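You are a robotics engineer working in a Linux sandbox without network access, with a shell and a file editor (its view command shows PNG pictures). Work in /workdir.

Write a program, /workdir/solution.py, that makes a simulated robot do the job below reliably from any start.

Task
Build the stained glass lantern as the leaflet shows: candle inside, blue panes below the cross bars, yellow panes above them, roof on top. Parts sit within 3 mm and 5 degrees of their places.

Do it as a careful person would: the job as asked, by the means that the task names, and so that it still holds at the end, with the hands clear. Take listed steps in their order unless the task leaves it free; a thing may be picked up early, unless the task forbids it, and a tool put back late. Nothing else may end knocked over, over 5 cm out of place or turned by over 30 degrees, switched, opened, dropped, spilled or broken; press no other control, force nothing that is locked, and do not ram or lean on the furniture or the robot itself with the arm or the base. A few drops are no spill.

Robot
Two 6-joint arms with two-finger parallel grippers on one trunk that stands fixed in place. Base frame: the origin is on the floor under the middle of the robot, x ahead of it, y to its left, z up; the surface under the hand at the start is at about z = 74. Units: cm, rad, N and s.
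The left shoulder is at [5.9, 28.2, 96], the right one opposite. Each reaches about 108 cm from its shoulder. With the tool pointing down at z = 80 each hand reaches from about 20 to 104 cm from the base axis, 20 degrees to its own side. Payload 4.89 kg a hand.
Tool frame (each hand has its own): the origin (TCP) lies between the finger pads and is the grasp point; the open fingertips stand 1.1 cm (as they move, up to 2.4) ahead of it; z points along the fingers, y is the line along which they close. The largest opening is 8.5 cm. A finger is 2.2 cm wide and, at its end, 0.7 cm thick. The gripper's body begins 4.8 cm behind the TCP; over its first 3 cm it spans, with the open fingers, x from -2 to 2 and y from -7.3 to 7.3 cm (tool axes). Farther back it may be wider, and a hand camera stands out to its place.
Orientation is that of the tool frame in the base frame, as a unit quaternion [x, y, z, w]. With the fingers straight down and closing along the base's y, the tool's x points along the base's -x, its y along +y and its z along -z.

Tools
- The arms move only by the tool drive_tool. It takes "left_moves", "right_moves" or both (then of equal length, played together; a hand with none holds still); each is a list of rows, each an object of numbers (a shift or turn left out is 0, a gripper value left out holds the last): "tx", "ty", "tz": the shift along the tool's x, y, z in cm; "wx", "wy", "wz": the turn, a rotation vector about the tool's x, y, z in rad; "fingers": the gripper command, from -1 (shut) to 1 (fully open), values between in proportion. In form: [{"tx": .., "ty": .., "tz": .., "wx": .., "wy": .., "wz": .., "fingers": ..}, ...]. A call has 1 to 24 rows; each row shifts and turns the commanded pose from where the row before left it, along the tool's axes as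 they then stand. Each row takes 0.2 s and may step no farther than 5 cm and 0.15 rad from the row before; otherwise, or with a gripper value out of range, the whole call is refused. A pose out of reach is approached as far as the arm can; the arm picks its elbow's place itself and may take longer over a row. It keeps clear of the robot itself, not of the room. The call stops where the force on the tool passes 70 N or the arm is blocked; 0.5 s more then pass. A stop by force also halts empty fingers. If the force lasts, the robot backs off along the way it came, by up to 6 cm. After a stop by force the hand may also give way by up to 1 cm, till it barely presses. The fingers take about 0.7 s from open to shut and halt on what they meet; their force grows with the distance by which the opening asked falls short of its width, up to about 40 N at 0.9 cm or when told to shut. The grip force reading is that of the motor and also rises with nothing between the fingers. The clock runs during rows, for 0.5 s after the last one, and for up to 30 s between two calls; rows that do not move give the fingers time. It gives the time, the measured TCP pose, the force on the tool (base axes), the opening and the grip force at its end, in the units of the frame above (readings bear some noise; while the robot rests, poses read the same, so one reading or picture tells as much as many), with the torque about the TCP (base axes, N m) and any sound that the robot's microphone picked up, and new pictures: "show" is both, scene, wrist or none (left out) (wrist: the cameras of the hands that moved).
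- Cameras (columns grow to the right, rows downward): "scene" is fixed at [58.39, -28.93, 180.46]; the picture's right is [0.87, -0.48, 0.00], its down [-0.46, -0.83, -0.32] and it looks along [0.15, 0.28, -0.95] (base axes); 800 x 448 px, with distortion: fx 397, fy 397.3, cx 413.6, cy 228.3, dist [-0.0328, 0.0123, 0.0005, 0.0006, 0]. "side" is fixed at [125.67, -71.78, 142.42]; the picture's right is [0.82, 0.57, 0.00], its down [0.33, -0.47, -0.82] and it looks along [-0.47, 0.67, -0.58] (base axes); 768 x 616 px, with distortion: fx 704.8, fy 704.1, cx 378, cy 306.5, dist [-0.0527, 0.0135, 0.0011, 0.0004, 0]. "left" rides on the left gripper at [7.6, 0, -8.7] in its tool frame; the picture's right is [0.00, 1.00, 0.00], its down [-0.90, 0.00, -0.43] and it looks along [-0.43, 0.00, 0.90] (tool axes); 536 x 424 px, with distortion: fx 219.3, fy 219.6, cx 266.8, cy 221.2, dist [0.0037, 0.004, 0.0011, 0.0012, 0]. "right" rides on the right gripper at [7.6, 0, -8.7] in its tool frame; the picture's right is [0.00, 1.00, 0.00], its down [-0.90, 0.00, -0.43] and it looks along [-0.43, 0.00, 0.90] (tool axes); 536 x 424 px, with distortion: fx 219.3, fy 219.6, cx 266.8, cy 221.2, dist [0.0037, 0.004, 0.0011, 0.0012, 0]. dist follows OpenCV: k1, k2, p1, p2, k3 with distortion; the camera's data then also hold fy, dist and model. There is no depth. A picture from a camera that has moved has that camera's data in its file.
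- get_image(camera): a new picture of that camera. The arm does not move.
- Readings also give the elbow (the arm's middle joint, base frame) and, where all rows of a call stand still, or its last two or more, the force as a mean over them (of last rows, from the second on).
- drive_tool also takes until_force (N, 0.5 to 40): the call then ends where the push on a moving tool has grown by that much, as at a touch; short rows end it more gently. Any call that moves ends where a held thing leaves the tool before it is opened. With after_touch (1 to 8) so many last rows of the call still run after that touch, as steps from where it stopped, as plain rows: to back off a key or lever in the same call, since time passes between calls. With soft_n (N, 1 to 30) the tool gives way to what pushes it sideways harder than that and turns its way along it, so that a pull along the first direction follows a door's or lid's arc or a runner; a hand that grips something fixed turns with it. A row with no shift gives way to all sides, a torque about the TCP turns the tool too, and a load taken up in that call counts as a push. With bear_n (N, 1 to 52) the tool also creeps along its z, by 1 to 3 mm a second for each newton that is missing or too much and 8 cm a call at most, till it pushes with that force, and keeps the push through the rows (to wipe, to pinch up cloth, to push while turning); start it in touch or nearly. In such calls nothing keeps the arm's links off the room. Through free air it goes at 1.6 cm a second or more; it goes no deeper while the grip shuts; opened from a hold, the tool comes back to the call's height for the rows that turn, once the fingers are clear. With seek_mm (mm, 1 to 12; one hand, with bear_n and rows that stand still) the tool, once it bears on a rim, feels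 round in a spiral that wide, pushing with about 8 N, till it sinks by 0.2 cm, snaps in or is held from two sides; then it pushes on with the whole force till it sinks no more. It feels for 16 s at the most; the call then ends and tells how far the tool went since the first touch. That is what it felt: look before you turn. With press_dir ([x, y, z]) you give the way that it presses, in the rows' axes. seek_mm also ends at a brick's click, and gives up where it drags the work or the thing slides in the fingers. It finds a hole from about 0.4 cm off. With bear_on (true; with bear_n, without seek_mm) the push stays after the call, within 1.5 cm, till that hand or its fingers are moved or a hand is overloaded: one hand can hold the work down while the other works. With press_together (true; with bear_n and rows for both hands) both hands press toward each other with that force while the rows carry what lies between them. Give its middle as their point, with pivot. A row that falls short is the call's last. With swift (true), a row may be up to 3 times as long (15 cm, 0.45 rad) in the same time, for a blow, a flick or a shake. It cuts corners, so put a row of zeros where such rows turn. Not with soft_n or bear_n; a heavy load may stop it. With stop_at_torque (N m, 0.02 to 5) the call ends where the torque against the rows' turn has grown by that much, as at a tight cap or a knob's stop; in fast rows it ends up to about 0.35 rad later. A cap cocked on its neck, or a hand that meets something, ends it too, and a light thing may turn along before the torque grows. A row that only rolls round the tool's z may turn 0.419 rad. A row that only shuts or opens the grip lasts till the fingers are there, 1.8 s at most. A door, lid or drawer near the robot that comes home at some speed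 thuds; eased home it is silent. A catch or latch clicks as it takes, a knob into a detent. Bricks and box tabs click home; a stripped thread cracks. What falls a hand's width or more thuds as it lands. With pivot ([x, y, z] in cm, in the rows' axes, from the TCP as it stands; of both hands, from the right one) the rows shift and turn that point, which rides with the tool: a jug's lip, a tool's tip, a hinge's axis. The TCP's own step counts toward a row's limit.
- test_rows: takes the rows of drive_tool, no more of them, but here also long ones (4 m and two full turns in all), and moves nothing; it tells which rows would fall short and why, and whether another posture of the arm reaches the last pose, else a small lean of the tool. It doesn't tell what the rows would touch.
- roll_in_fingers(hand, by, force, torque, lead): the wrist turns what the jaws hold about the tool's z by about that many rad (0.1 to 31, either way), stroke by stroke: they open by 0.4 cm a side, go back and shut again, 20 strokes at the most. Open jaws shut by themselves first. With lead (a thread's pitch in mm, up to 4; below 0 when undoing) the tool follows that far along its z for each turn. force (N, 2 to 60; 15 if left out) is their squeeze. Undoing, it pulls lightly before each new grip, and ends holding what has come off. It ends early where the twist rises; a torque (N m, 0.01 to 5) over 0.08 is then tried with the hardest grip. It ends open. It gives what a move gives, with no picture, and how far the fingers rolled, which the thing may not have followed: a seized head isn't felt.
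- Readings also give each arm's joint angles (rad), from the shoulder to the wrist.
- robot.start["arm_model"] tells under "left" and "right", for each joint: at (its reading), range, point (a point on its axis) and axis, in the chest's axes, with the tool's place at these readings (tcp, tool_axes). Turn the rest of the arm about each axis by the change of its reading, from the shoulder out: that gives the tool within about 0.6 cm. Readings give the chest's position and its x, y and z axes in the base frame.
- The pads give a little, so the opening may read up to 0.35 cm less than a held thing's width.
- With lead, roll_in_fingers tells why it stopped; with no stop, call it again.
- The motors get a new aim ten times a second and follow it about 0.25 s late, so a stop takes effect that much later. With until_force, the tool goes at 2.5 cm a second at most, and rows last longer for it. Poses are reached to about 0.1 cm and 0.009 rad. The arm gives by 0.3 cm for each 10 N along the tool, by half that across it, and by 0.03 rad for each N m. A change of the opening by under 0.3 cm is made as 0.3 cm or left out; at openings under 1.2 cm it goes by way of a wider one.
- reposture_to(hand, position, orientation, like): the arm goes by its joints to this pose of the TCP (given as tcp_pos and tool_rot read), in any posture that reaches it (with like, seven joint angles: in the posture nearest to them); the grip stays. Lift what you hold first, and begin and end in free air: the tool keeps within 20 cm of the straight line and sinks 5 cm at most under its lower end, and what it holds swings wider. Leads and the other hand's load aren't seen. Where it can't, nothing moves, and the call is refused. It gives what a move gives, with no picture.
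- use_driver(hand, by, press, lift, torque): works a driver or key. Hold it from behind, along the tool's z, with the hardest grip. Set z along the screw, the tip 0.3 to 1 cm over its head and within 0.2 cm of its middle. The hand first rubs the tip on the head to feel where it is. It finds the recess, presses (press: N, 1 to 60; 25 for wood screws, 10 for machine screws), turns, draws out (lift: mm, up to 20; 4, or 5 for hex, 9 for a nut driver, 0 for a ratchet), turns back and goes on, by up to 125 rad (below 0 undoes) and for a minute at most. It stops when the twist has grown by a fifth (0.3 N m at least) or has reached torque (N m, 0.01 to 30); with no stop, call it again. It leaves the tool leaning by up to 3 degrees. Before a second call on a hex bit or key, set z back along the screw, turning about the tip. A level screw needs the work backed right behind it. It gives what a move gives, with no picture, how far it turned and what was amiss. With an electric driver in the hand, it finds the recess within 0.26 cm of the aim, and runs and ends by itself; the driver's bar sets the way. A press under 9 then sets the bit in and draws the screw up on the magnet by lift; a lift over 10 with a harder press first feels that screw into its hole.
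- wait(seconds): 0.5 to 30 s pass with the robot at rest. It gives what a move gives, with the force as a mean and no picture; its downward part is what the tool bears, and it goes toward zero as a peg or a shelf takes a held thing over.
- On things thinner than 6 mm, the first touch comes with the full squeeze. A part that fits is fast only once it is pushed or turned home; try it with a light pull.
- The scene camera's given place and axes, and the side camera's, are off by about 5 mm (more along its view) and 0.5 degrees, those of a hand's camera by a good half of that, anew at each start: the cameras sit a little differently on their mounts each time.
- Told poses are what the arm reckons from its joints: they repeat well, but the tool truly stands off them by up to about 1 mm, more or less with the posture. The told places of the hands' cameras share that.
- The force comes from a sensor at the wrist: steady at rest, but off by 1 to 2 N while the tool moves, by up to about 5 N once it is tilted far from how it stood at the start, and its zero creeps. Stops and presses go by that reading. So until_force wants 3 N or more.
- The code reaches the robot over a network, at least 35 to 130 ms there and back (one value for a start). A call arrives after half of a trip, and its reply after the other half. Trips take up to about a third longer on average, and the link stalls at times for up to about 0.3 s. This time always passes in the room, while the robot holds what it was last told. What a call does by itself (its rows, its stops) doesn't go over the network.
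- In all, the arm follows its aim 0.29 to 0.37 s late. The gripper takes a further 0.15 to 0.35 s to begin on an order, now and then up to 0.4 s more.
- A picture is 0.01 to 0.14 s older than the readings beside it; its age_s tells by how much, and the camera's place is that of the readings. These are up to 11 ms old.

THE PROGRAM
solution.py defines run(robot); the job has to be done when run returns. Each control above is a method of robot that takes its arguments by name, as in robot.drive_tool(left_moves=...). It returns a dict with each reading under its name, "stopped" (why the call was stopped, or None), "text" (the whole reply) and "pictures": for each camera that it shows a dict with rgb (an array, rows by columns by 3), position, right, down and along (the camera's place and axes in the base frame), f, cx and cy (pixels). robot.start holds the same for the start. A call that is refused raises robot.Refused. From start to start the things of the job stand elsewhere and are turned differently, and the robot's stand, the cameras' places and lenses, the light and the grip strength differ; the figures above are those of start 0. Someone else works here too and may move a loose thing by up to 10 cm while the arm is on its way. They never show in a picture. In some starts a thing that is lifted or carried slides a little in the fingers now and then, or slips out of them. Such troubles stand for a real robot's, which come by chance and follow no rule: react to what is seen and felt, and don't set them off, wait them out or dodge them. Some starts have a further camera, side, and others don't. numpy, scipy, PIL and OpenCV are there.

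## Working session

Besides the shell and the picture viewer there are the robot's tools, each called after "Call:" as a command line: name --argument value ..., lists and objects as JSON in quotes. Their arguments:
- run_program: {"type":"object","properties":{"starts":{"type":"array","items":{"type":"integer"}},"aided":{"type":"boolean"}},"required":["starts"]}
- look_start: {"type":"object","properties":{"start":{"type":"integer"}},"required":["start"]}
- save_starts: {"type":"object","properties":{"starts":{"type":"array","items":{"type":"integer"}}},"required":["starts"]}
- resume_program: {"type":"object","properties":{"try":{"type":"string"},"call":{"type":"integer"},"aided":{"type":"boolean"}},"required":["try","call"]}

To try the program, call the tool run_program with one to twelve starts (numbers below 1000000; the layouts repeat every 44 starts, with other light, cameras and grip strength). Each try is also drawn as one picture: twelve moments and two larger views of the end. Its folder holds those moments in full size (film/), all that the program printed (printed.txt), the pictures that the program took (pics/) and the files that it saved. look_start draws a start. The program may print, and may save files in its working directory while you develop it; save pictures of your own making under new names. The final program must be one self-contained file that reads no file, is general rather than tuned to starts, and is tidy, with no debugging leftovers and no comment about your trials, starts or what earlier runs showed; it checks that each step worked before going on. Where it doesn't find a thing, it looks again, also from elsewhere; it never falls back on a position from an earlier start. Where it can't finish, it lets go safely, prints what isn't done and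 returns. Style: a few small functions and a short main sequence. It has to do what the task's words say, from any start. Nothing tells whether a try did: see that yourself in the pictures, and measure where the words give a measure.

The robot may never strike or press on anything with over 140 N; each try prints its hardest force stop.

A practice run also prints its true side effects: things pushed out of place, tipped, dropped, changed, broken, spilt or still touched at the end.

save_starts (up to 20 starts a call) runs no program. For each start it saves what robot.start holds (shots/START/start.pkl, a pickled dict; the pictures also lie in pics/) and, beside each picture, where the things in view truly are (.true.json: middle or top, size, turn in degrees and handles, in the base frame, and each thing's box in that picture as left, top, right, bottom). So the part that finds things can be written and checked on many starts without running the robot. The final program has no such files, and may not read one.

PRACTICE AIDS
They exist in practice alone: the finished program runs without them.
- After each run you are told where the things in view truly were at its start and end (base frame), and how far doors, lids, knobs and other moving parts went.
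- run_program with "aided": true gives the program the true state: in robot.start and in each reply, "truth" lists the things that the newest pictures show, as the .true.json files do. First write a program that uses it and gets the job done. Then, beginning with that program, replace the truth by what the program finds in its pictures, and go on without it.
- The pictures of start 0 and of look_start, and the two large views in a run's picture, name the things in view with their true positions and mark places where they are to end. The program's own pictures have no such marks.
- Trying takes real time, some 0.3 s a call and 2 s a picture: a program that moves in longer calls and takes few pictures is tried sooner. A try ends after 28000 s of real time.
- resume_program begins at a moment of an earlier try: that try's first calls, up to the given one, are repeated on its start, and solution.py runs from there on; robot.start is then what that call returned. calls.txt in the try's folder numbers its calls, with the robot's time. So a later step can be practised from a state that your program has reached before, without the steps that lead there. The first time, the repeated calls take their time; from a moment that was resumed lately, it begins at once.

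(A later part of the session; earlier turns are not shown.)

Call:
run_program --starts '[4,7,9,12,1,14,20,5,8,11,23,28]' --aided true

```text
start 4: the simulator could not run this start; take another

start 7: the simulator could not run this start; take another

start 9: the program ran to its end; ended at 1405 s after 613 calls; force stops 0; side effects: none; picture: runs/013_start9/film.png
truly, at the start (base frame, cm): lantern foot middle [85.2, -16.8, 75.6], turned -105.0 degrees; candle sleeve middle [70.0, -29.0, 76.0], turned -90.0 degrees; battery candle middle [71.5, -38.4, 77.8], turned 115.0 degrees; corner post middle [78.0, -43.5, 82.1], turned -90.0 degrees; lantern pane middle [85.8, 16.4, 77.3], turned -91.0 degrees; lantern pane middle [75.4, 16.5, 77.3], turned -91.0 degrees; cross bar middle [85.6, -2.2, 75.1], turned -91.0 degrees; corner post middle [78.0, -50.3, 82.1], turned -90.0 degrees; lantern pane middle [85.7, 7.2, 77.3], turned -91.0 degrees; lantern pane middle [75.3, 7.3, 77.3], turned -91.0 degrees; cross bar middle [80.4, -2.2, 75.1], turned -91.0 degrees; corner post middle [71.0, -43.5, 82.1], turned -90.0 degrees; lantern pane middle [80.6, 16.4, 77.3], turned -91.0 degrees; lantern pane middle [70.2, 16.6, 77.3], turned -91.0 degrees; cross bar middle [75.6, -10.4, 74.5], turned -98.0 degrees; corner post middle [71.0, -50.3, 82.1], turned -90.0 degrees
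truly, at the end (base frame, cm): lantern foot middle [82.3, -16.9, 75.6], turned -106.0 degrees; candle sleeve middle [82.4, -16.9, 78.0], turned -91.0 degrees; battery candle middle [82.3, -16.9, 80.2], turned 83.0 degrees; corner post middle [77.6, -19.5, 82.3], turned -106.0 degrees; lantern pane middle [78.6, -15.8, 79.9], turned -106.0 degrees; lantern pane middle [78.6, -15.8, 86.3], turned -106.0 degrees; cross bar middle [83.3, -13.3, 83.1], turned 165.0 degrees; corner post middle [79.7, -12.2, 82.3], turned -106.0 degrees; lantern pane middle [83.4, -13.3, 79.9], turned 164.0 degrees; lantern pane middle [81.4, -20.5, 86.3], turned 165.0 degrees; cross bar middle [81.3, -20.6, 83.1], turned -15.0 degrees; corner post middle [85.0, -21.6, 82.3], turned -106.0 degrees; lantern pane middle [81.3, -20.6, 79.9], turned -15.0 degrees; lantern pane middle [83.3, -13.3, 86.3], turned 164.0 degrees; cross bar middle [78.6, -15.9, 83.1], turned 74.0 degrees; corner post middle [87.0, -14.3, 82.3], turned -106.0 degrees
The lantern is built.

start 12: the program ran to its end; ended at 1566 s after 667 calls; force stops 0; side effects: none; picture: runs/013_start12/film.png
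truly, at the start (base frame, cm): lantern foot middle [82.1, -5.8, 75.6], turned -73.0 degrees; candle sleeve middle [76.5, -20.5, 76.0], turned -148.0 degrees; battery candle middle [90.1, -34.2, 77.8], turned -161.0 degrees; corner post middle [85.1, -33.4, 82.1], turned -92.0 degrees; lantern pane middle [89.8, 27.6, 77.3], turned -89.0 degrees; lantern pane middle [79.4, 27.5, 77.3], turned -89.0 degrees; cross bar middle [90.0, 9.0, 75.1], turned -89.0 degrees; corner post middle [84.8, -40.2, 82.1], turned -92.0 degrees; lantern pane middle [89.9, 18.4, 77.3], turned -89.0 degrees; lantern pane middle [79.5, 18.3, 77.3], turned -89.0 degrees; cross bar middle [82.1, 7.2, 75.1], turned 27.0 degrees; corner post middle [78.1, -33.1, 82.1], turned -92.0 degrees; lantern pane middle [84.6, 27.5, 77.3], turned -89.0 degrees; lantern pane middle [74.2, 27.4, 77.3], turned -89.0 degrees; cross bar middle [82.3, 16.1, 75.1], turned 89.0 degrees; corner post middle [77.8, -39.9, 82.1], turned -92.0 degrees
truly, at the end (base frame, cm): lantern foot middle [79.1, -7.3, 75.6], turned -81.0 degrees; candle sleeve middle [79.1, -7.4, 78.0], turned -151.0 degrees; battery candle middle [79.1, -7.5, 80.2], turned 167.0 degrees; corner post middle [74.7, -4.2, 82.3], turned -81.0 degrees; lantern pane middle [78.5, -3.5, 79.9], turned 9.0 degrees; lantern pane middle [75.4, -7.9, 86.3], turned 99.0 degrees; cross bar middle [75.3, -7.9, 83.1], turned 98.0 degrees; corner post middle [75.9, -11.7, 82.3], turned -81.0 degrees; lantern pane middle [75.3, -7.9, 79.9], turned 99.0 degrees; lantern pane middle [79.7, -11.2, 86.3], turned -171.0 degrees; cross bar middle [79.7, -11.1, 83.1], turned 9.0 degrees; corner post middle [82.3, -3.0, 82.3], turned -81.0 degrees; lantern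 pane middle [79.7, -11.1, 79.9], turned 9.0 degrees; lantern pane middle [78.6, -3.6, 86.3], turned -171.0 degrees; cross bar middle [78.5, -3.6, 83.1], turned 9.0 degrees; corner post middle [83.4, -10.5, 82.3], turned -81.0 degrees
The lantern is built.

start 1: the program ran to its end; ended at 800 s after 398 calls; force stops 0; side effects: none; picture: runs/013_start1/film.png
truly, at the start (base frame, cm): lantern foot middle [81.7, -11.7, 75.6], turned -97.0 degrees; candle sleeve middle [70.0, -24.0, 76.0], turned -90.0 degrees; battery candle middle [82.3, -40.8, 77.8], turned -77.0 degrees; corner post middle [78.0, -38.5, 82.1], turned -90.0 degrees; lantern pane middle [84.8, 21.7, 77.3], turned -90.0 degrees; lantern pane middle [74.4, 21.7, 77.3], turned -90.0 degrees; cross bar middle [76.1, -2.2, 74.5], turned -178.0 degrees; corner post middle [78.0, -45.3, 82.1], turned -90.0 degrees; lantern pane middle [84.8, 12.5, 77.3], turned -90.0 degrees; lantern pane middle [74.4, 12.5, 77.3], turned -90.0 degrees; cross bar middle [81.9, 4.5, 75.1], turned -54.0 degrees; corner post middle [71.0, -38.5, 82.1], turned -90.0 degrees; lantern pane middle [79.6, 21.7, 77.3], turned -90.0 degrees; lantern pane middle [69.2, 21.7, 77.3], turned -90.0 degrees; cross bar middle [74.4, 3.1, 75.1], turned -90.0 degrees; corner post middle [71.0, -45.3, 82.1], turned -90.0 degrees
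truly, at the end (base frame, cm): lantern foot middle [81.7, -11.7, 75.6], turned -97.0 degrees; candle sleeve middle [81.7, -11.7, 78.0], turned -86.0 degrees; battery candle middle [81.7, -11.7, 80.2], turned -88.0 degrees; corner post middle [85.9, -8.4, 82.3], turned -97.0 degrees; lantern pane middle [84.8, 21.7, 77.3], turned -90.0 degrees; lantern pane middle [75.6, 14.0, 77.3], turned -96.0 degrees; cross bar middle [76.1, -2.2, 74.5], turned -178.0 degrees; corner post middle [85.0, -15.9, 82.3], turned -97.0 degrees; lantern pane middle [83.6, -1.2, 75.0], turned -167.0 degrees; lantern pane middle [74.4, 12.5, 77.3], turned -90.0 degrees; cross bar middle [75.7, 1.3, 75.1], turned -9.0 degrees; corner post middle [77.4, -15.0, 82.3], turned -97.0 degrees; lantern pane middle [76.4, -7.2, 76.5], turned -97.0 degrees; lantern pane middle [71.5, 12.4, 76.1], turned -90.0 degrees; cross bar middle [83.0, -4.9, 74.5], turned -177.0 degrees; corner post middle [78.4, -7.5, 82.3], turned -97.0 degrees

start 14: the simulator could not run this start; take another

start 20: the simulator could not run this start; take another

start 5: the program ran to its end; ended at 458 s after 219 calls; force stops 0; side effects: none; picture: runs/013_start5/film.png
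truly, at the start (base frame, cm): lantern foot middle [80.0, -5.5, 75.6], turned -168.0 degrees; candle sleeve middle [71.1, -19.1, 76.0], turned -87.0 degrees; battery candle middle [71.5, -26.1, 77.8], turned -87.0 degrees; corner post middle [79.9, -33.1, 82.1], turned -87.0 degrees; lantern pane middle [84.8, 26.7, 77.3], turned -90.0 degrees; lantern pane middle [74.4, 26.7, 77.3], turned -90.0 degrees; cross bar middle [84.8, 8.1, 75.1], turned -90.0 degrees; corner post middle [80.3, -39.9, 82.1], turned -87.0 degrees; lantern pane middle [84.8, 17.5, 77.3], turned -90.0 degrees; lantern pane middle [74.4, 17.5, 77.3], turned -90.0 degrees; cross bar middle [79.6, 8.1, 75.1], turned -90.0 degrees; corner post middle [72.9, -33.5, 82.1], turned -87.0 degrees; lantern pane middle [79.6, 26.7, 77.3], turned -90.0 degrees; lantern pane middle [69.2, 26.7, 77.3], turned -90.0 degrees; cross bar middle [74.4, 8.1, 75.1], turned -90.0 degrees; corner post middle [73.3, -40.3, 82.1], turned -87.0 degrees
truly, at the end (base frame, cm): lantern foot middle [80.0, -5.5, 75.6], turned -168.0 degrees; candle sleeve middle [78.1, -9.6, 78.6], turned -92.0 degrees; battery candle middle [79.4, -10.7, 81.9], turned -103.0 degrees; corner post middle [71.1, -24.9, 75.3], turned -108.0 degrees; lantern pane middle [84.8, 26.7, 77.3], turned -90.0 degrees; lantern pane middle [74.4, 26.7, 77.3], turned -90.0 degrees; cross bar middle [84.8, 8.1, 75.1], turned -90.0 degrees; corner post middle [93.5, -32.2, 75.3], turned -87.0 degrees; lantern pane middle [84.8, 17.5, 77.3], turned -90.0 degrees; lantern pane middle [74.4, 17.5, 77.3], turned -90.0 degrees; cross bar middle [79.6, 8.1, 75.1], turned -90.0 degrees; corner post middle [72.3, -13.3, 75.4], turned -164.0 degrees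; lantern pane middle [79.6, 26.7, 77.3], turned -90.0 degrees; lantern pane middle [69.2, 26.7, 77.3], turned -90.0 degrees; cross bar middle [74.4, 8.1, 75.1], turned -90.0 degrees; corner post middle [73.3, -40.3, 82.1], turned -87.0 degrees

start 8: the program ran to its end; ended at 578 s after 289 calls; force stops 0; side effects: none; picture: runs/013_start8/film.png
truly, at the start (base frame, cm): lantern foot middle [92.1, -24.7, 75.6], turned 1.0 degrees; candle sleeve middle [79.2, -38.6, 76.0], turned -99.0 degrees; battery candle middle [78.1, -45.5, 77.8], turned -99.0 degrees; corner post middle [84.8, -54.2, 82.1], turned -99.0 degrees; lantern pane middle [89.8, 6.7, 77.3], turned -90.0 degrees; lantern pane middle [79.4, 6.7, 77.3], turned -90.0 degrees; cross bar middle [90.6, -12.8, 75.1], turned -73.0 degrees; corner post middle [83.7, -60.9, 82.1], turned -99.0 degrees; lantern pane middle [89.8, -2.5, 77.3], turned -90.0 degrees; lantern pane middle [79.4, -2.5, 77.3], turned -90.0 degrees; cross bar middle [79.2, -19.9, 74.5], turned -170.0 degrees; corner post middle [77.9, -53.1, 82.1], turned -99.0 degrees; lantern pane middle [84.6, 6.7, 77.3], turned -90.0 degrees; lantern pane middle [74.2, 6.7, 77.3], turned -90.0 degrees; cross bar middle [79.4, -11.9, 75.1], turned -90.0 degrees; corner post middle [76.8, -59.8, 82.1], turned -99.0 degrees
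truly, at the end (base frame, cm): lantern foot middle [85.3, -25.6, 75.6], turned 0.0 degrees; candle sleeve middle [79.7, -37.0, 76.2], turned -118.0 degrees; battery candle middle [90.9, -32.9, 75.7], turned -92.0 degrees; corner post middle [84.8, -54.2, 82.1], turned -99.0 degrees; lantern pane middle [89.8, 6.7, 77.3], turned -90.0 degrees; lantern pane middle [79.4, 6.7, 77.3], turned -90.0 degrees; cross bar middle [90.6, -12.8, 75.1], turned -73.0 degrees; corner post middle [76.9, -26.9, 74.7], turned -158.0 degrees; lantern pane middle [90.0, -2.5, 77.3], turned -90.0 degrees; lantern pane middle [79.4, -2.5, 77.3], turned -90.0 degrees; cross bar middle [85.0, -13.0, 75.1], turned -180.0 degrees; corner post middle [83.3, -33.0, 77.2], turned 170.0 degrees; lantern pane middle [86.9, -3.1, 76.1], turned -90.0 degrees; lantern pane middle [74.2, 6.7, 77.3], turned -90.0 degrees; cross bar middle [83.7, -17.9, 74.5], turned -170.0 degrees; corner post middle [79.2, -40.9, 77.5], turned -101.0 degrees

start 11: the simulator could not run this start; take another

start 23: the program ran to its end; ended at 559 s after 270 calls; force stops 0; side effects: none; picture: runs/013_start23/film.png
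truly, at the start (base frame, cm): lantern foot middle [89.7, -12.0, 75.6], turned -99.0 degrees; candle sleeve middle [76.3, -24.9, 76.0], turned 135.0 degrees; battery candle middle [74.4, -34.4, 77.8], turned 74.0 degrees; corner post middle [83.0, -38.5, 82.1], turned -90.0 degrees; lantern pane middle [90.2, 22.7, 77.3], turned -87.0 degrees; lantern pane middle [79.8, 22.0, 77.3], turned -87.0 degrees; cross bar middle [80.6, -7.4, 74.5], turned -86.0 degrees; corner post middle [83.0, -45.3, 82.1], turned -90.0 degrees; lantern pane middle [90.7, 13.5, 77.3], turned -87.0 degrees; lantern pane middle [80.4, 12.9, 77.3], turned -87.0 degrees; cross bar middle [87.4, 4.4, 75.1], turned -34.0 degrees; corner post middle [76.0, -38.5, 82.1], turned -90.0 degrees; lantern pane middle [85.0, 22.4, 77.3], turned -87.0 degrees; lantern pane middle [74.6, 21.7, 77.3], turned -87.0 degrees; cross bar middle [80.9, 3.5, 75.1], turned -87.0 degrees; corner post middle [76.0, -45.3, 82.1], turned -90.0 degrees
truly, at the end (base frame, cm): lantern foot middle [81.8, -12.9, 75.6], turned -92.0 degrees; candle sleeve middle [78.3, -20.3, 76.3], turned 127.0 degrees; battery candle middle [73.8, -25.3, 77.8], turned 88.0 degrees; corner post middle [78.0, -31.8, 75.3], turned 11.0 degrees; lantern pane middle [90.2, 22.7, 77.3], turned -87.0 degrees; lantern pane middle [79.8, 22.0, 77.3], turned -87.0 degrees; cross bar middle [91.0, -3.4, 74.5], turned -180.0 degrees; corner post middle [94.0, -41.9, 75.4], turned -92.0 degrees; lantern pane middle [90.7, 13.5, 77.3], turned -87.0 degrees; lantern pane middle [80.4, 12.9, 77.3], turned -87.0 degrees; cross bar middle [87.4, 4.4, 75.1], turned -34.0 degrees; corner post middle [76.0, -38.5, 82.1], turned -90.0 degrees;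 lantern pane middle [85.0, 22.4, 77.3], turned -87.0 degrees; lantern pane middle [74.6, 21.7, 77.3], turned -87.0 degrees; cross bar middle [81.1, 0.4, 75.3], turned -64.0 degrees; corner post middle [85.9, -40.3, 75.5], turned -180.0 degrees

start 28: the simulator could not run this start; take another
```

```bash
cd /workdir; ls; ls dev; ls runs | tail -30; wc -l dev/p*.py
```

```text
dev
mont.py
pics
runs
shots
solution.py
start0
summ.py
build.py
d2.py
dbg.py
dims.py
e1.py
e2.py
e3.py
e4.py
e5.py
e5_body.py
e6.py
e7.py
ed.py
g1.py
g2.py
keys.py
lib0.py
m1.py
m2.py
m3.py
m4.py
m5.py
m6.py
meas.py
mkw.py
mock.py
mountR0.npy
ms.py
off.py
p0_head.py
p1_shapes.py
p2_vision.py
p3_arm.py
p4_task.py
p5_build.py
rl.py
rl2.py
rm.py
rs.py
sh.py
sv.py
t1.py
t2.py
t3.py
t4.py
t5.py
t6.py
t7.py
t8.py
v1.py
v10.py
v2.py
v3.py
v4.py
v5.py
v6.py
v7.py
v8.py
v9.py
vs.py
vv.py
w1.py
worlds
010_start1
010_start12
010_start13
010_start15
010_start2
010_start3
010_start5
010_start7
010_start8
011_start0
012_start0
012_start15
012_start17
012_start26
012_start3
012_start4
012_start7
012_start9
013_start1
013_start11
013_start12
013_start14
013_start20
013_start23
013_start28
013_start4
013_start5
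013_start7
013_start8
013_start9
   32 dev/p0_head.py
  183 dev/p1_shapes.py
  267 dev/p2_vision.py
  204 dev/p3_arm.py
  315 dev/p4_task.py
  451 dev/p5_build.py
 1452 total
```

```bash
cd /workdir/dev; cat p0_head.py p1_shapes.py
```

```text
"""Builds the stained glass lantern.

Every part has a small solid model. The models are found in the hand cameras' pictures, and the
same models serve to plan grips and free paths. The right hand does the assembly; the left hand
brings what lies out of its reach and watches each fit from the side. Units: cm, rad, N.
"""
from collections import namedtuple
from contextlib import contextmanager, suppress
from functools import cached_property, lru_cache
from itertools import islice, product, takewhile

import cv2
import numpy as np
from numpy.linalg import inv, norm
from scipy.ndimage import map_coordinates
from scipy.sparse.csgraph import dijkstra
from scipy.spatial.transform import Rotation

TABLE = 74.0
QUARTER = np.pi / 2
GREY, DARK, WHITE, BRASS, COPPER, BLUE, YELLOW, PLY, STEEL = range(9)
BLUER = {GREY: 1, DARK: 1, WHITE: 1, BRASS: -1, COPPER: -1, BLUE: 1, YELLOW: -1, PLY: 1}  # than the wood around


class Setback(Exception):
    """A step did not work out; it may be tried again."""


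class Lost(Setback):
    """Something is not where it was; the table has to be looked over anew."""


# ---------------------------------------------------------------- poses and solids

def pose(place=(0, 0, 0), turn=(0, 0, 0)):
    T = np.eye(4)
    T[:3, :3], T[:3, 3] = Rotation.from_rotvec(turn).as_matrix(), place
    return T


def flat(x=0, y=0, z=0, yaw=0):
    """An upright pose, or an array of them."""
    x, y, z, yaw = np.broadcast_arrays(x, y, z, yaw)
    c, s, zero = np.cos(yaw), np.sin(yaw), 0.0 * x
    return np.stack([c, -s, zero, x, s, c, zero, y, zero, zero, zero + 1, z, zero, zero, zero, zero + 1], -1).reshape(*x.shape, 4, 4)


def around(T, pivot, shifts, turns):
    """The pose shifted over a level grid and turned about an upright through the pivot."""
    x, y, yaw = (a.ravel() for a in np.meshgrid(shifts, shifts, turns))
    return flat(x + pivot[0], y + pivot[1], 0, yaw) @ flat(-pivot[0], -pivot[1]) @ T


def carry(T, points):
    return points @ T[:3, :3].T + T[:3, 3]


def turn_of(T):
    return Rotation.from_matrix(T[:3, :3]).as_rotvec()


def unit(v):
    return v / np.maximum(norm(v, axis=-1, keepdims=True), 1e-9)


def box(hx, hy, z0, z1, x=0, y=0, top=None, **looks):
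    """A box between two heights; top = (hx, hy, x, y) gives it another upper face."""
    corners = np.array([[1, -1], [1, 1], [-1, 1], [-1, -1]])
    tx, ty, *middle = top or (hx, hy, x, y)
    return dict(low=np.c_[corners * (hx, hy) + (x, y), [z0] * 4],
                high=np.c_[corners * (tx, ty) + middle, [z1] * 4], **looks)


def drum(radius, z0, z1, sides=24, **looks):
    a = np.arange(sides) * 2 * np.pi / sides
    circle = radius * np.c_[np.cos(a), np.sin(a)]
    return dict(low=np.c_[circle, [z0] * sides], high=np.c_[circle, [z1] * sides], **looks)


class Shape:
    """Convex solids, with points along their edges and on their faces.

    A solid's "edges" names those that show well in pictures (low, high, side), "colour" its
    colour class; a "hollow" one is a recess, of which only the rim counts.
    """

    def __init__(self, *solids, step=0.4):
        planes, edges, spots = [], [], []
        for solid in solids:
            low, high, shown = solid["low"], solid["high"], solid.get("edges", "low high side")
            sides = unit(np.cross(np.roll(low, -1, 0) - low, high - low))
            up, round_ = np.array([0, 0, 1.0]), len(low) > 4
            if not solid.get("hollow"):
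                normals = np.vstack([sides, up, -up])
                planes.append(np.c_[normals, (normals * np.vstack([low, high[0], low[0]])).sum(1)])
            for i, side in enumerate(sides):
                j = (i + 1) % len(low)
                for name, a, b, one, other in (("low", low[i], low[j], side, -up),
                                               ("high", high[i], high[j], 0.01 * side - up if solid.get("hollow") else side, up),
                                               ("side", low[i], high[i], side, sides[i - 1])):
                    count = max(1 + (len(low) == 4), round(norm(b - a) / step))
                    outline = solid.get("outline", False) or (round_ and name == "side")
                    along = unit(b - a) * (-1 if np.cross(one, other) @ (b - a) < 0 else 1)
                    edges += [[*(a + (b - a) * (k + 0.5) / count), *along, *one, *other, name in shown, outline,
                               BLUER.get(solid.get("colour"), 0)] for k in range(count)]
                if "colour" in solid and i % max(1, len(low) // 8) == 0:
                    for u, v in product((0.2, 0.5, 0.8)[round_:3 - round_], (0.25, 0.7)):
                        foot, head = low[i] + u * (low[j] - low[i]), high[i] + u * (high[j] - high[i])
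                        spots.append([*(foot + v * (head - foot)), *side, solid["colour"]])
                    for face, normal in ((high, up), (low, -up)):
                        spots.append([*(0.7 * face[i] + 0.3 * face.mean(0)), *normal, solid["colour"]])
        self.planes, self.starts = np.vstack(planes), np.cumsum([0] + [len(p) for p in planes[:-1]])
        self.corners = [np.vstack([s["low"], s["high"]]) for s in solids if not s.get("hollow")]
        edges = np.array(edges)
        self.points = np.vstack([edges[:, :3], *self.corners])
        self.edges = edges[(edges[:, 12] > 0) & (self.distance(edges[:, :3]) > -0.03)]
        spots = np.array(spots).reshape(-1, 7)
        self.spots = spots[self.distance(spots[:, :3] + 0.05 * spots[:, 3:6]) > 0]
        self.middle = (self.points.min(0) + self.points.max(0)) / 2
        self.half = np.ptp(self.points, axis=0) / 2
        self.radius = norm(self.half)

    def distance(self, points):
        """How far the points lie outside the shape, at least."""
        beyond = points @ self.planes[:, :3].T - self.planes[:, 3]
        return np.maximum.reduceat(beyond, self.starts, axis=1).min(1)

    def hides(self, eye, points, swell):
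        """Which lines of sight from the eye to the points pass through the swollen shape."""
        room = self.planes[:, 3] + swell - self.planes[:, :3] @ eye
        rate = (points - eye) @ self.planes[:, :3].T + 1e-12
        enter = np.maximum.reduceat(np.where(rate < 0, room / rate, 0), self.starts, axis=1)
        leave = np.minimum.reduceat(np.where(rate > 0, room / rate, 1), self.starts, axis=1)
        return ((enter < leave) & (leave * norm(points - eye, axis=1)[:, None] > 2)).any(1)

    def facing(self, edges, eyes):
        """Which edge points each eye can see, and which way round those on the outline run."""
        one, other = (eyes @ edges[:, k:k + 3].T > (edges[:, :3] * edges[:, k:k + 3]).sum(1) for k in (6, 9))
        return np.where(edges[:, 13] > 0, one ^ other, one | other), one.astype(np.float32) - other


class Thing:
    def __init__(self, name, shape, T):
        self.name, self.shape, self.T = name, shape, T

    @property
    def middle(self):
        return carry(self.T, self.shape.middle)

    @property
    def bottom(self):
        return (self.shape.points @ self.T[2, :3]).min() + self.T[2, 3]

    @property
    def top(self):
        return (self.shape.points @ self.T[2, :3]).max() + self.T[2, 3]

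    def gap(self, other, within=2.0):
        """The clearance between two things, counted up to `within`."""
        least = within
        if norm(self.middle - other.middle) < self.shape.radius + other.shape.radius + within:
            for a, b in ((self, other), (other, self)):
                points = carry(inv(b.T) @ a.T, a.shape.points)
                points = points[(abs(points - b.shape.middle) < b.shape.half + within).all(1)]
                least = b.shape.distance(points).min(initial=least)
        return least


# ---------------------------------------------------------------- the parts and the gripper

CORNERS = [(3.8, 3.8), (-3.8, 3.8), (-3.8, -3.8), (3.8, -3.8)]
SIDES = [(3.8, 0, QUARTER), (0, 3.8, 0), (-3.8, 0, QUARTER), (0, -3.8, 0)]
FLOOR = 0.6
PANE_SLOTS = list(product((-7.8, -2.6, 2.6, 7.8), (0, 9.2)))
POST_SLOTS = list(product((-6, 1), (-10.8, -4)))

FOOT = Shape(box(5.8, 5.8, 0, 0.7, edges="high", colour=DARK),
             *[box(1.13, 1.13, 0.7, 3.0, x, y, edges="side") for x, y in CORNERS],
             *[box(half, half, 2, z, x, y, edges="high", hollow=True) for x, y in CORNERS for half, z in ((1.13, 3.2), (0.71, 3.05))],
             *[box(*((0.8, 2.67) if x else (2.67, 0.8)), 0.7, 3.14, x, y, edges="high") for x, y, _ in SIDES],
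             drum(2.54, 0.7, 3.2, 32, edges="high"), drum(2.06, 2, 3.2, 32, edges="high", hollow=True))
SLEEVE = Shape(drum(2.0, 0, 2.8, colour=BRASS), drum(1.74, 2, 2.8, edges="high", hollow=True))
CANDLE = Shape(drum(1.69, 0, 4.6, colour=WHITE), drum(0.4, 4.6, 6.4, 8, edges=""))
POST = Shape(box(0.7, 0.7, 0, 15, colour=STEEL),
             *[box(*half, 0, 15, edges="side") for half in ((0.701, 0.24), (0.24, 0.701))])
BAR = Shape(box(2.9, 0.45, 0, 1.0, colour=GREY), *[box(0.29, 0.15, 0, 1.0, x, outline=True) for x in (-3.16, 3.16)], step=0.3)
PANES = {colour: Shape(box(3.45, 0.15, 0, 5.4, outline=True, colour=colour)) for colour in (BLUE, YELLOW)}
ROOF = Shape(box(4.9, 4.9, 0, 1.15, edges=""), box(5.42, 5.42, 1.15, 4.0, top=(0.9, 0.9, 0, 0), edges="low side", colour=COPPER),
             drum(1.1, 4.0, 6.3, edges="high"))
TRAY = Shape(box(10.1, 13.6, 0, FLOOR, edges=""), box(10.1, 13.6, 0, 0.75, edges="high", colour=PLY, hollow=True),
             *[box(0.2, 14, 0, 0.95, x, 0, edges="") for x in (-10.3, 10.3)],
             *[box(10.1, 0.2, 0, 0.95, 0, y, edges="") for y in (-13.8, 13.8)], step=0.6)
PLATE, TOWER = Shape(box(5.8, 5.8, 0, 0.8)), Shape(box(4.6, 4.6, 0, 16))
PANE_HOLDER = Shape(box(3.85, 0.5, 0, 1.4, edges="high side"))
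POST_HOLDER = Shape(box(1.19, 1.19, 0, 2.05, edges="high side"), box(0.77, 0.77, 1, 2.05, edges="high", hollow=True))


def tips(opening):
    """How far the fingertips stand ahead of the TCP."""
    return np.interp(opening, [0, 1.5, 3, 4.5, 6, 7.3, 8.5], [2.4, 2.4, 2.33, 2.17, 1.9, 1.55, 1.1])


@lru_cache(None)
def gripper(opening):
    end, solids = tips(opening), []
    for side in (-1, 1):
        pad = side * opening / 2
        solids += [box(1.1, 0.35, end - 0.7, end, 0, pad + side * 0.35),
                   box(1.1, 0.68, end - 3.75, end - 0.7, 0, pad + side * 0.68),
                   box(1.5, 1.55, end - 4.4, end - 3.4, 0, pad + side * 1.55, top=(1.45, 0.7, 0, pad + side * 0.7)),
                   box(2.0, 3.3, -7.0, end - 4.4, 0, side * (3.2 + opening / 10), top=(2.0, 1.6, 0, pad + side * 1.6))]
    return Shape(*solids, box(2.0, 6.5, -9, -7), box(2.0, 4.0, -7, -4.8), drum(3.8, -18, -8.5, 8), drum(5.4, -30, -18, 8),
                 box(1.4, 1.7, -12.7, -8.7, -3.9), box(3.2, 1.7, -13, -8.4, 6.9), step=0.8)
```

```bash
cd /workdir/dev; cat p2_vision.py
```

```text
# ---------------------------------------------------------------- seeing

def ramp(value, none, full):
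    return np.clip((value - none) / (full - none), 0, 1)


def slopes_of(image):
    return [cv2.Sobel(image, cv2.CV_32F, *order) / 8 for order in ((1, 0), (0, 1))]


class View:
    """One picture of a hand camera, freed of distortion, with the camera's pose."""

    def __init__(self, picture, arm, hands):
        self.arm, self.hands = arm, hands
        axes = Rotation.from_matrix(np.transpose([picture[k] for k in ("right", "down", "along")]))
        self.told = pose(picture["position"], axes.as_rotvec())
        self.T = self.told @ arm.mount
        self.focal = np.array([picture["f"], picture.get("fy", picture["f"])])
        self.centre = np.array([picture["cx"], picture["cy"]]) - 0.5
        K = np.diag([*self.focal, 1.0])
        K[:2, 2] = self.centre
        self.size = np.array(picture["rgb"].shape[1::-1])
        maps = cv2.initUndistortRectifyMap(K, np.array(picture.get("dist", [0.0] * 5)), None, K, tuple(self.size), cv2.CV_32FC1)
        self.rgb = cv2.remap(picture["rgb"].astype(np.float32), *maps, cv2.INTER_CUBIC, borderMode=cv2.BORDER_REPLICATE).clip(0, 255)

    def pixels(self, points):
        local = (points - self.T[:3, 3]) @ self.T[:3, :3]
        return local[..., :2] / np.maximum(local[..., 2:], 0.5) * self.focal + self.centre

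    def within(self, pixels, border=4):
        return ((pixels > border) & (pixels < self.size - 1 - border)).all(-1)

    @cached_property
    def smooth(self):
        return cv2.GaussianBlur(np.sqrt(self.rgb + 10), (0, 0), 0.6)

    @cached_property
    def lines(self):
        """At each pixel: how surely an edge passes (a vector at twice its angle), and where it gets bluer."""
        gx, gy = slopes_of(self.smooth)
        xx, yy, xy = (cv2.GaussianBlur((a * b).sum(2), (0, 0), 0.7) for a, b in ((gx, gx), (gy, gy), (gx, gy)))
        bluer = np.dstack(slopes_of(cv2.GaussianBlur(self.tints[..., 1], (0, 0), 0.8)))
        crest = (xx + yy) / (cv2.dilate(xx + yy, np.ones((3, 3))) + 1e-6)
        return np.dstack([np.dstack([xx - yy, 2 * xy]) * (crest ** 2 / (xx + yy + 0.06))[..., None],
                          bluer / np.sqrt((bluer ** 2).sum(2, keepdims=True) + 0.0002)])

    @cached_property
    def tints(self):
        """Redness, blueness and brightness at each pixel."""
        red, green, blue = cv2.split(np.log(cv2.GaussianBlur(self.rgb, (0, 0), 1) + 8))
        return np.dstack([red - green, blue - green, green])

    def table_tint(self):
        points = np.array(list(product(np.arange(68, 104.0), np.arange(-56, 28.0), [TABLE])))
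        u, v = self.pixels(points).T.astype(int).clip(0, self.size[:, None] - 1)
        return np.median(self.tints[v, u][self.uncovered([])[v, u] > 0], axis=0)

    @cached_property
    def colours(self):
        """How well each pixel suits each colour class, judged against the table's wood."""
        red, blue, light = cv2.split(self.tints - np.float32([*self.arm.wood, 0]))
        off_wood = np.hypot(red, blue)[:self.size[1] * 2 // 3]
        light = light - np.median(light[:len(off_wood)][off_wood < max(0.06, np.percentile(off_wood, 5))])
        rust = red + blue / 2
        return np.dstack([ramp(blue - 0.3 * light.clip(0, 0.3), -0.05, 0.15) * ramp(blue, 0.45, 0.35),
                          ramp(light, 0, -0.5) * ramp(blue, -0.15, 0.1) * ramp(blue, 0.45, 0.35),
                          ramp(light, -0.3, 0.45) * ramp(blue, 0.03, 0.2),
                          ramp(blue, -0.2, -0.45) * ramp(light, 0.2, -0.2) * ramp(rust, 0.12, 0),
                          ramp(rust, 0.06, 0.18) * ramp(blue, 0.2, 0.05),
                          ramp(blue, 0.3, 0.5),
                          ramp(blue, -0.15, -0.35) * ramp(light, -0.7, -0.3) * ramp(rust, 0.05, -0.05),
                          ramp(blue, 0.03, 0.1) * ramp(light, -0.3, 0.1) * ramp(blue, 0.45, 0.35),
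                          ramp(blue, -0.25, 0.2) * ramp(blue, 0.45, 0.35)])

    def uncovered(self, things):
        """1 where neither a hand nor one of the things fills the picture."""
        mask = np.zeros(self.size[::-1], np.float32)
        mask[3:-3, 3:-3] = 1
        for thing in [*things, *self.hands]:
            for corners in thing.shape.corners[thing.name in ("tray", "surroundings"):]:
                points = carry(thing.T, corners)
                if ((points - self.T[:3, 3]) @ self.T[:3, 2]).min() > 1:
                    outline = cv2.convexHull(self.pixels(points).round().astype(np.int32))
                    cv2.polylines(cv2.fillConvexPoly(mask, outline, 0), [outline], True, 0, 3)
        return mask

    def edges_of(self, thing, things):
        """The thing's edge points in plain sight and their directions, in the base frame."""
        eye, shape = self.T[:3, 3], thing.shape
        edges = shape.edges[shape.facing(shape.edges, carry(inv(thing.T), eye))[0]]
        points = carry(thing.T, edges[:, :3])
        seen = self.within(self.pixels(points), 7)
        others = [other for other in {thing, *things, *self.hands} if other.name != "surroundings"] * int(seen.any())
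        sight = thing.middle - eye
        for other in others:
            aside = other.middle - eye
            aside -= sight * min(max(aside @ sight / (sight @ sight), 0), 1)
            if seen.any() and norm(aside) < other.shape.radius + shape.radius:
                swell = 0.15 if other in self.hands else -0.03
                back = inv(other.T)
                seen[seen] = ~other.shape.hides(carry(back, eye), carry(back, points[seen]), swell)
        return points[seen], edges[seen, 3:6] @ thing.T[:3, :3].T

    def match(self, points, directions, radius):
        """Looks across each edge point for the picture's edge: offsets, weights and slopes."""
        at = self.pixels(points)
        along = unit(self.pixels(points + 0.01 * directions) - at)
        across = along[:, ::-1] * (1, -1)
        steps = np.arange(-radius - 0.75, radius + 0.8, 0.25)
        grid = at[:, None, None] + steps[:, None, None] * across[:, None, None] + [[-1], [0], [1]] * along[:, None, None]
        profile = np.stack([map_coordinates(self.smooth[..., c], [grid[..., 1], grid[..., 0]], order=1, mode="nearest")
                            for c in range(3)], -1).mean(2)
        rise = norm(profile[:, 4:] - profile[:, :-4], axis=2)
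        before, here, after, steps = rise[:, :-2], rise[:, 1:-1], rise[:, 2:], steps[3:-3]
        crests = np.where((here >= before) & (here >= after), here, 0)
        best = np.arange(len(at)), np.argmax(crests * np.exp(-0.5 * (steps / radius) ** 2), 1)
        bend = np.minimum(before[best] - 2 * here[best] + after[best], -1e-6)
        offsets = steps[best[1]] + 0.125 * np.clip((before[best] - after[best]) / bend, -1, 1)
        slopes = np.stack([((self.pixels(points + 0.01 * axis) - at) * across).sum(1) for axis in np.eye(3)], 1) / 0.01
        return offsets, np.clip(crests[best] / 0.5 - 0.2, 0, 1), slopes

    def bears_out(self, points, directions):
        """How well the picture shows an edge at each point, and one that runs in that direction."""
        offsets, weights, _ = self.match(points, directions, 1.5)
        at = self.pixels(points)
        u, v = unit(self.pixels(points + 0.01 * directions) - at).T
        cosine, sine = (map_coordinates(self.lines[..., k], at.T[::-1], order=1) for k in (0, 1))
        return (weights * np.exp(-2 * offsets ** 2) + cosine * (v * v - u * u) - sine * 2 * u * v) / 2


class Play:
    """Room for things or cameras to move as one, with its spread along and about a frame's axes."""

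    def __init__(self, members, spread, frame=None):
        self.members, self.spread, self.frame, self.moved = members, np.array(spread) + 1e-5, frame, np.zeros(6)

    def frame_of(self, member):
        return member.T if self.frame is None else self.frame


def fit(fitted, views, plays, things, radii=(3, 2, 1.5, 1.5)):
    """Moves the plays' members until the fitted things' edges lie on those in the pictures."""
    spread = np.concatenate([play.spread for play in plays])
    for radius in radii:
        rows, offsets, weights = [np.zeros((0, len(spread)))], [[]], [[]]
        for view, thing in product(views, fitted):
            points, directions = view.edges_of(thing, things)
            offset, weight, slopes = view.match(points, directions, radius)
            row = np.zeros((len(points), len(plays), 6))
            for (k, play), (member, sign) in product(enumerate(plays), ((thing, 1), (view, -1))):
                if member in play.members:
                    F = play.frame_of(member)
                    row[:, k] += sign * np.hstack([slopes @ F[:3, :3], np.cross(points - F[:3, 3], slopes) @ F[:3, :3]])
            rows.append(row.reshape(len(points), len(spread)))
            offsets.append(offset)
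            weights.append(weight)
        J, offsets, weights = np.vstack(rows), np.concatenate(offsets), np.concatenate(weights)
        moved, step = np.concatenate([play.moved for play in plays]), np.zeros(len(spread))
        for scale in (radius, radius / 2, radius / 3, radius / 3):
            JW = J.T * (weights / (1 + ((offsets - J @ step) / scale) ** 2))
            step = np.linalg.solve(JW @ J + np.diag(spread ** -2), JW @ offsets - moved / spread ** 2)
        for play, change in zip(plays, step.reshape(-1, 6)):
            play.moved = play.moved + change
            for member in play.members:
                F = play.frame_of(member)
                member.T = F @ pose(change[:3], change[3:]) @ inv(F) @ member.T


def support(shown, views, things):
    """The share of the things' visible edges that the pictures bear out."""
    shares = np.hstack([view.bears_out(*view.edges_of(thing, things)) for view, thing in product(views, shown)])
    return shares.sum() / (len(shares) + 5)


def best_fit(group, changes, spread, frame, shown, views, things, doubt=0.04):
    """Fits things or a camera from where they are and, with some doubt, from changed places; keeps the best, and gives its support."""
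    before, results = [member.T for member in group], []
    for change in [np.eye(4), *changes]:
        for member, T in zip(group, before):
            member.T = change @ T
        fit(shown, views, [Play(group, spread, frame)], things, (2, 1.5, 1.5))
        results.append((support(shown, views, things) - doubt * bool(results), [member.T for member in group]))
    DBG.note("    best_fit", np.array([r[0] for r in results]))  #D
    score, poses = max(results, key=lambda result: result[0])
    for member, T in zip(group, poses):
        member.T = T
    return score


def peaks(rating, places, count, apart):
    """Which entries rate best, of those whose places lie apart."""
    best = []
    for _ in range(count):
        best.append(rating.argmax())
        rating = np.where(norm(places - places[best[-1]], axis=1) < apart, -1, rating)
    return best


class Search:
    """Rates poses of a shape by the edges and colours that the known things leave unexplained."""

    def __init__(self, views, things):
        self.views, self.maps = views, {}
        self.masks = [view.uncovered(things) for view in views]

    def line_maps(self, blur):
        if blur not in self.maps:
            self.maps[blur] = [cv2.GaussianBlur(view.lines * mask[..., None], (0, 0), blur)
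                               for view, mask in zip(self.views, self.masks)]
        return self.maps[blur]

    def rate(self, shape, poses, blur=0.5, edges=120):
        edges, spots = shape.edges[::1 + len(shape.edges) // edges], shape.spots[::1 + len(shape.spots) // 150]
        classes, sums = spots[:, 6].astype(int), np.zeros((6, len(poses)))
        for view, mask, lines in zip(self.views, self.masks, self.line_maps(blur)):
            chosen = np.flatnonzero(view.within(view.pixels(poses[:, :3] @ np.r_[shape.middle, 1]), 0))
            for part in np.array_split(chosen, 1 + len(chosen) // 1500):
                M = np.float32(inv(view.T) @ poses[part])[:, :3]
                eyes = -np.einsum("kji,kj->ki", M[..., :3], M[..., 3])
                (x, y, z), at = self.project(view, M, edges)
                dx, dy, dz = np.moveaxis(M[..., :3] @ np.float32(edges[:, 3:6].T), 1, 0)
                nx, ny = y * dz - z * dy, z * dx - x * dz
                length = np.sqrt(nx * nx + ny * ny) + 1e-6
                nx, ny, line = nx / length, ny / length, lines[at]
                seen, side = shape.facing(edges, eyes)
                weight, side, counted = seen * length / (z * z + 100), side * edges[:, 14], 0.85 * mask[at] + 0.15
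                _, at = self.project(view, M, spots)
                shown = mask[at] * (unit(eyes - shape.middle) @ spots[:, 3:6].T).clip(0)
                sums[:, part] += [term.sum(1) for term in (
                    weight * (line[..., 0] * (nx * nx - ny * ny) + line[..., 1] * 2 * nx * ny), weight * counted,
                    weight * -side * (line[..., 2] * nx + line[..., 3] * ny), weight * abs(side) * counted,
                    shown * view.colours[(*at, classes)], shown)]
        edge, outline, colour = sums[0::2] / (sums[1::2] + [[0.05], [0.05], [0.5]])
        return np.sqrt(edge.clip(0) * (outline if edges[:, 14].any() else edge).clip(0)) * (0.3 + 0.7 * colour)

    @staticmethod
    def project(view, M, rows):
        x, y, z = np.moveaxis(M[..., :3] @ np.float32(rows[:, :3].T) + M[..., 3:], 1, 0)
        z = z.clip(1)
        return (x, y, z), tuple((c / z * float(view.focal[k]) + float(view.centre[k] + 0.5)).astype(np.int32).clip(0, view.size[k] - 1)
                                for k, c in ((1, y), (0, x)))

    def best(self, shape, poses, step, tries=3):
        """The best separate matches near the given poses, which lie a step apart: [(rating, pose)]."""
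        rating, middles, found = self.rate(shape, poses, 2.5 * step, 60), poses[:, :3] @ np.r_[shape.middle, 1], []
        while len(found) < tries and rating.max(initial=0) > 0:
            T = poses[rating.argmax()]
            rating[rating.argmax()] = 0
            for fine, blur in ((step, 2.5 * step), (step / 2, 1.2), (step / 4, 0.8)):
                shifts = fine * np.arange(-2, 3)
                near = around(T, carry(T, shape.middle), shifts, shifts / shape.radius / 1.5)
                scores = self.rate(shape, near, blur)
                T = near[scores.argmax()]
            rating[(abs(carry(inv(T), middles) - shape.middle) < 1.4 * shape.half + step).all(1)] = 0
            found.append((scores.max(), T))
        return sorted(found, key=lambda match: -match[0])

    def tinted(self, colour, points):
        """How well the pictures suit a colour class at the points."""
        total, count = np.zeros(len(points)), 0.3
        for view, mask in zip(self.views, self.masks):
            u, v = view.pixels(points).T.astype(int).clip(0, view.size[:, None] - 1)
            total, count = total + mask[v, u] * cv2.blur(view.colours[..., colour], (3, 3))[v, u], count + mask[v, u]
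        return total / count
```

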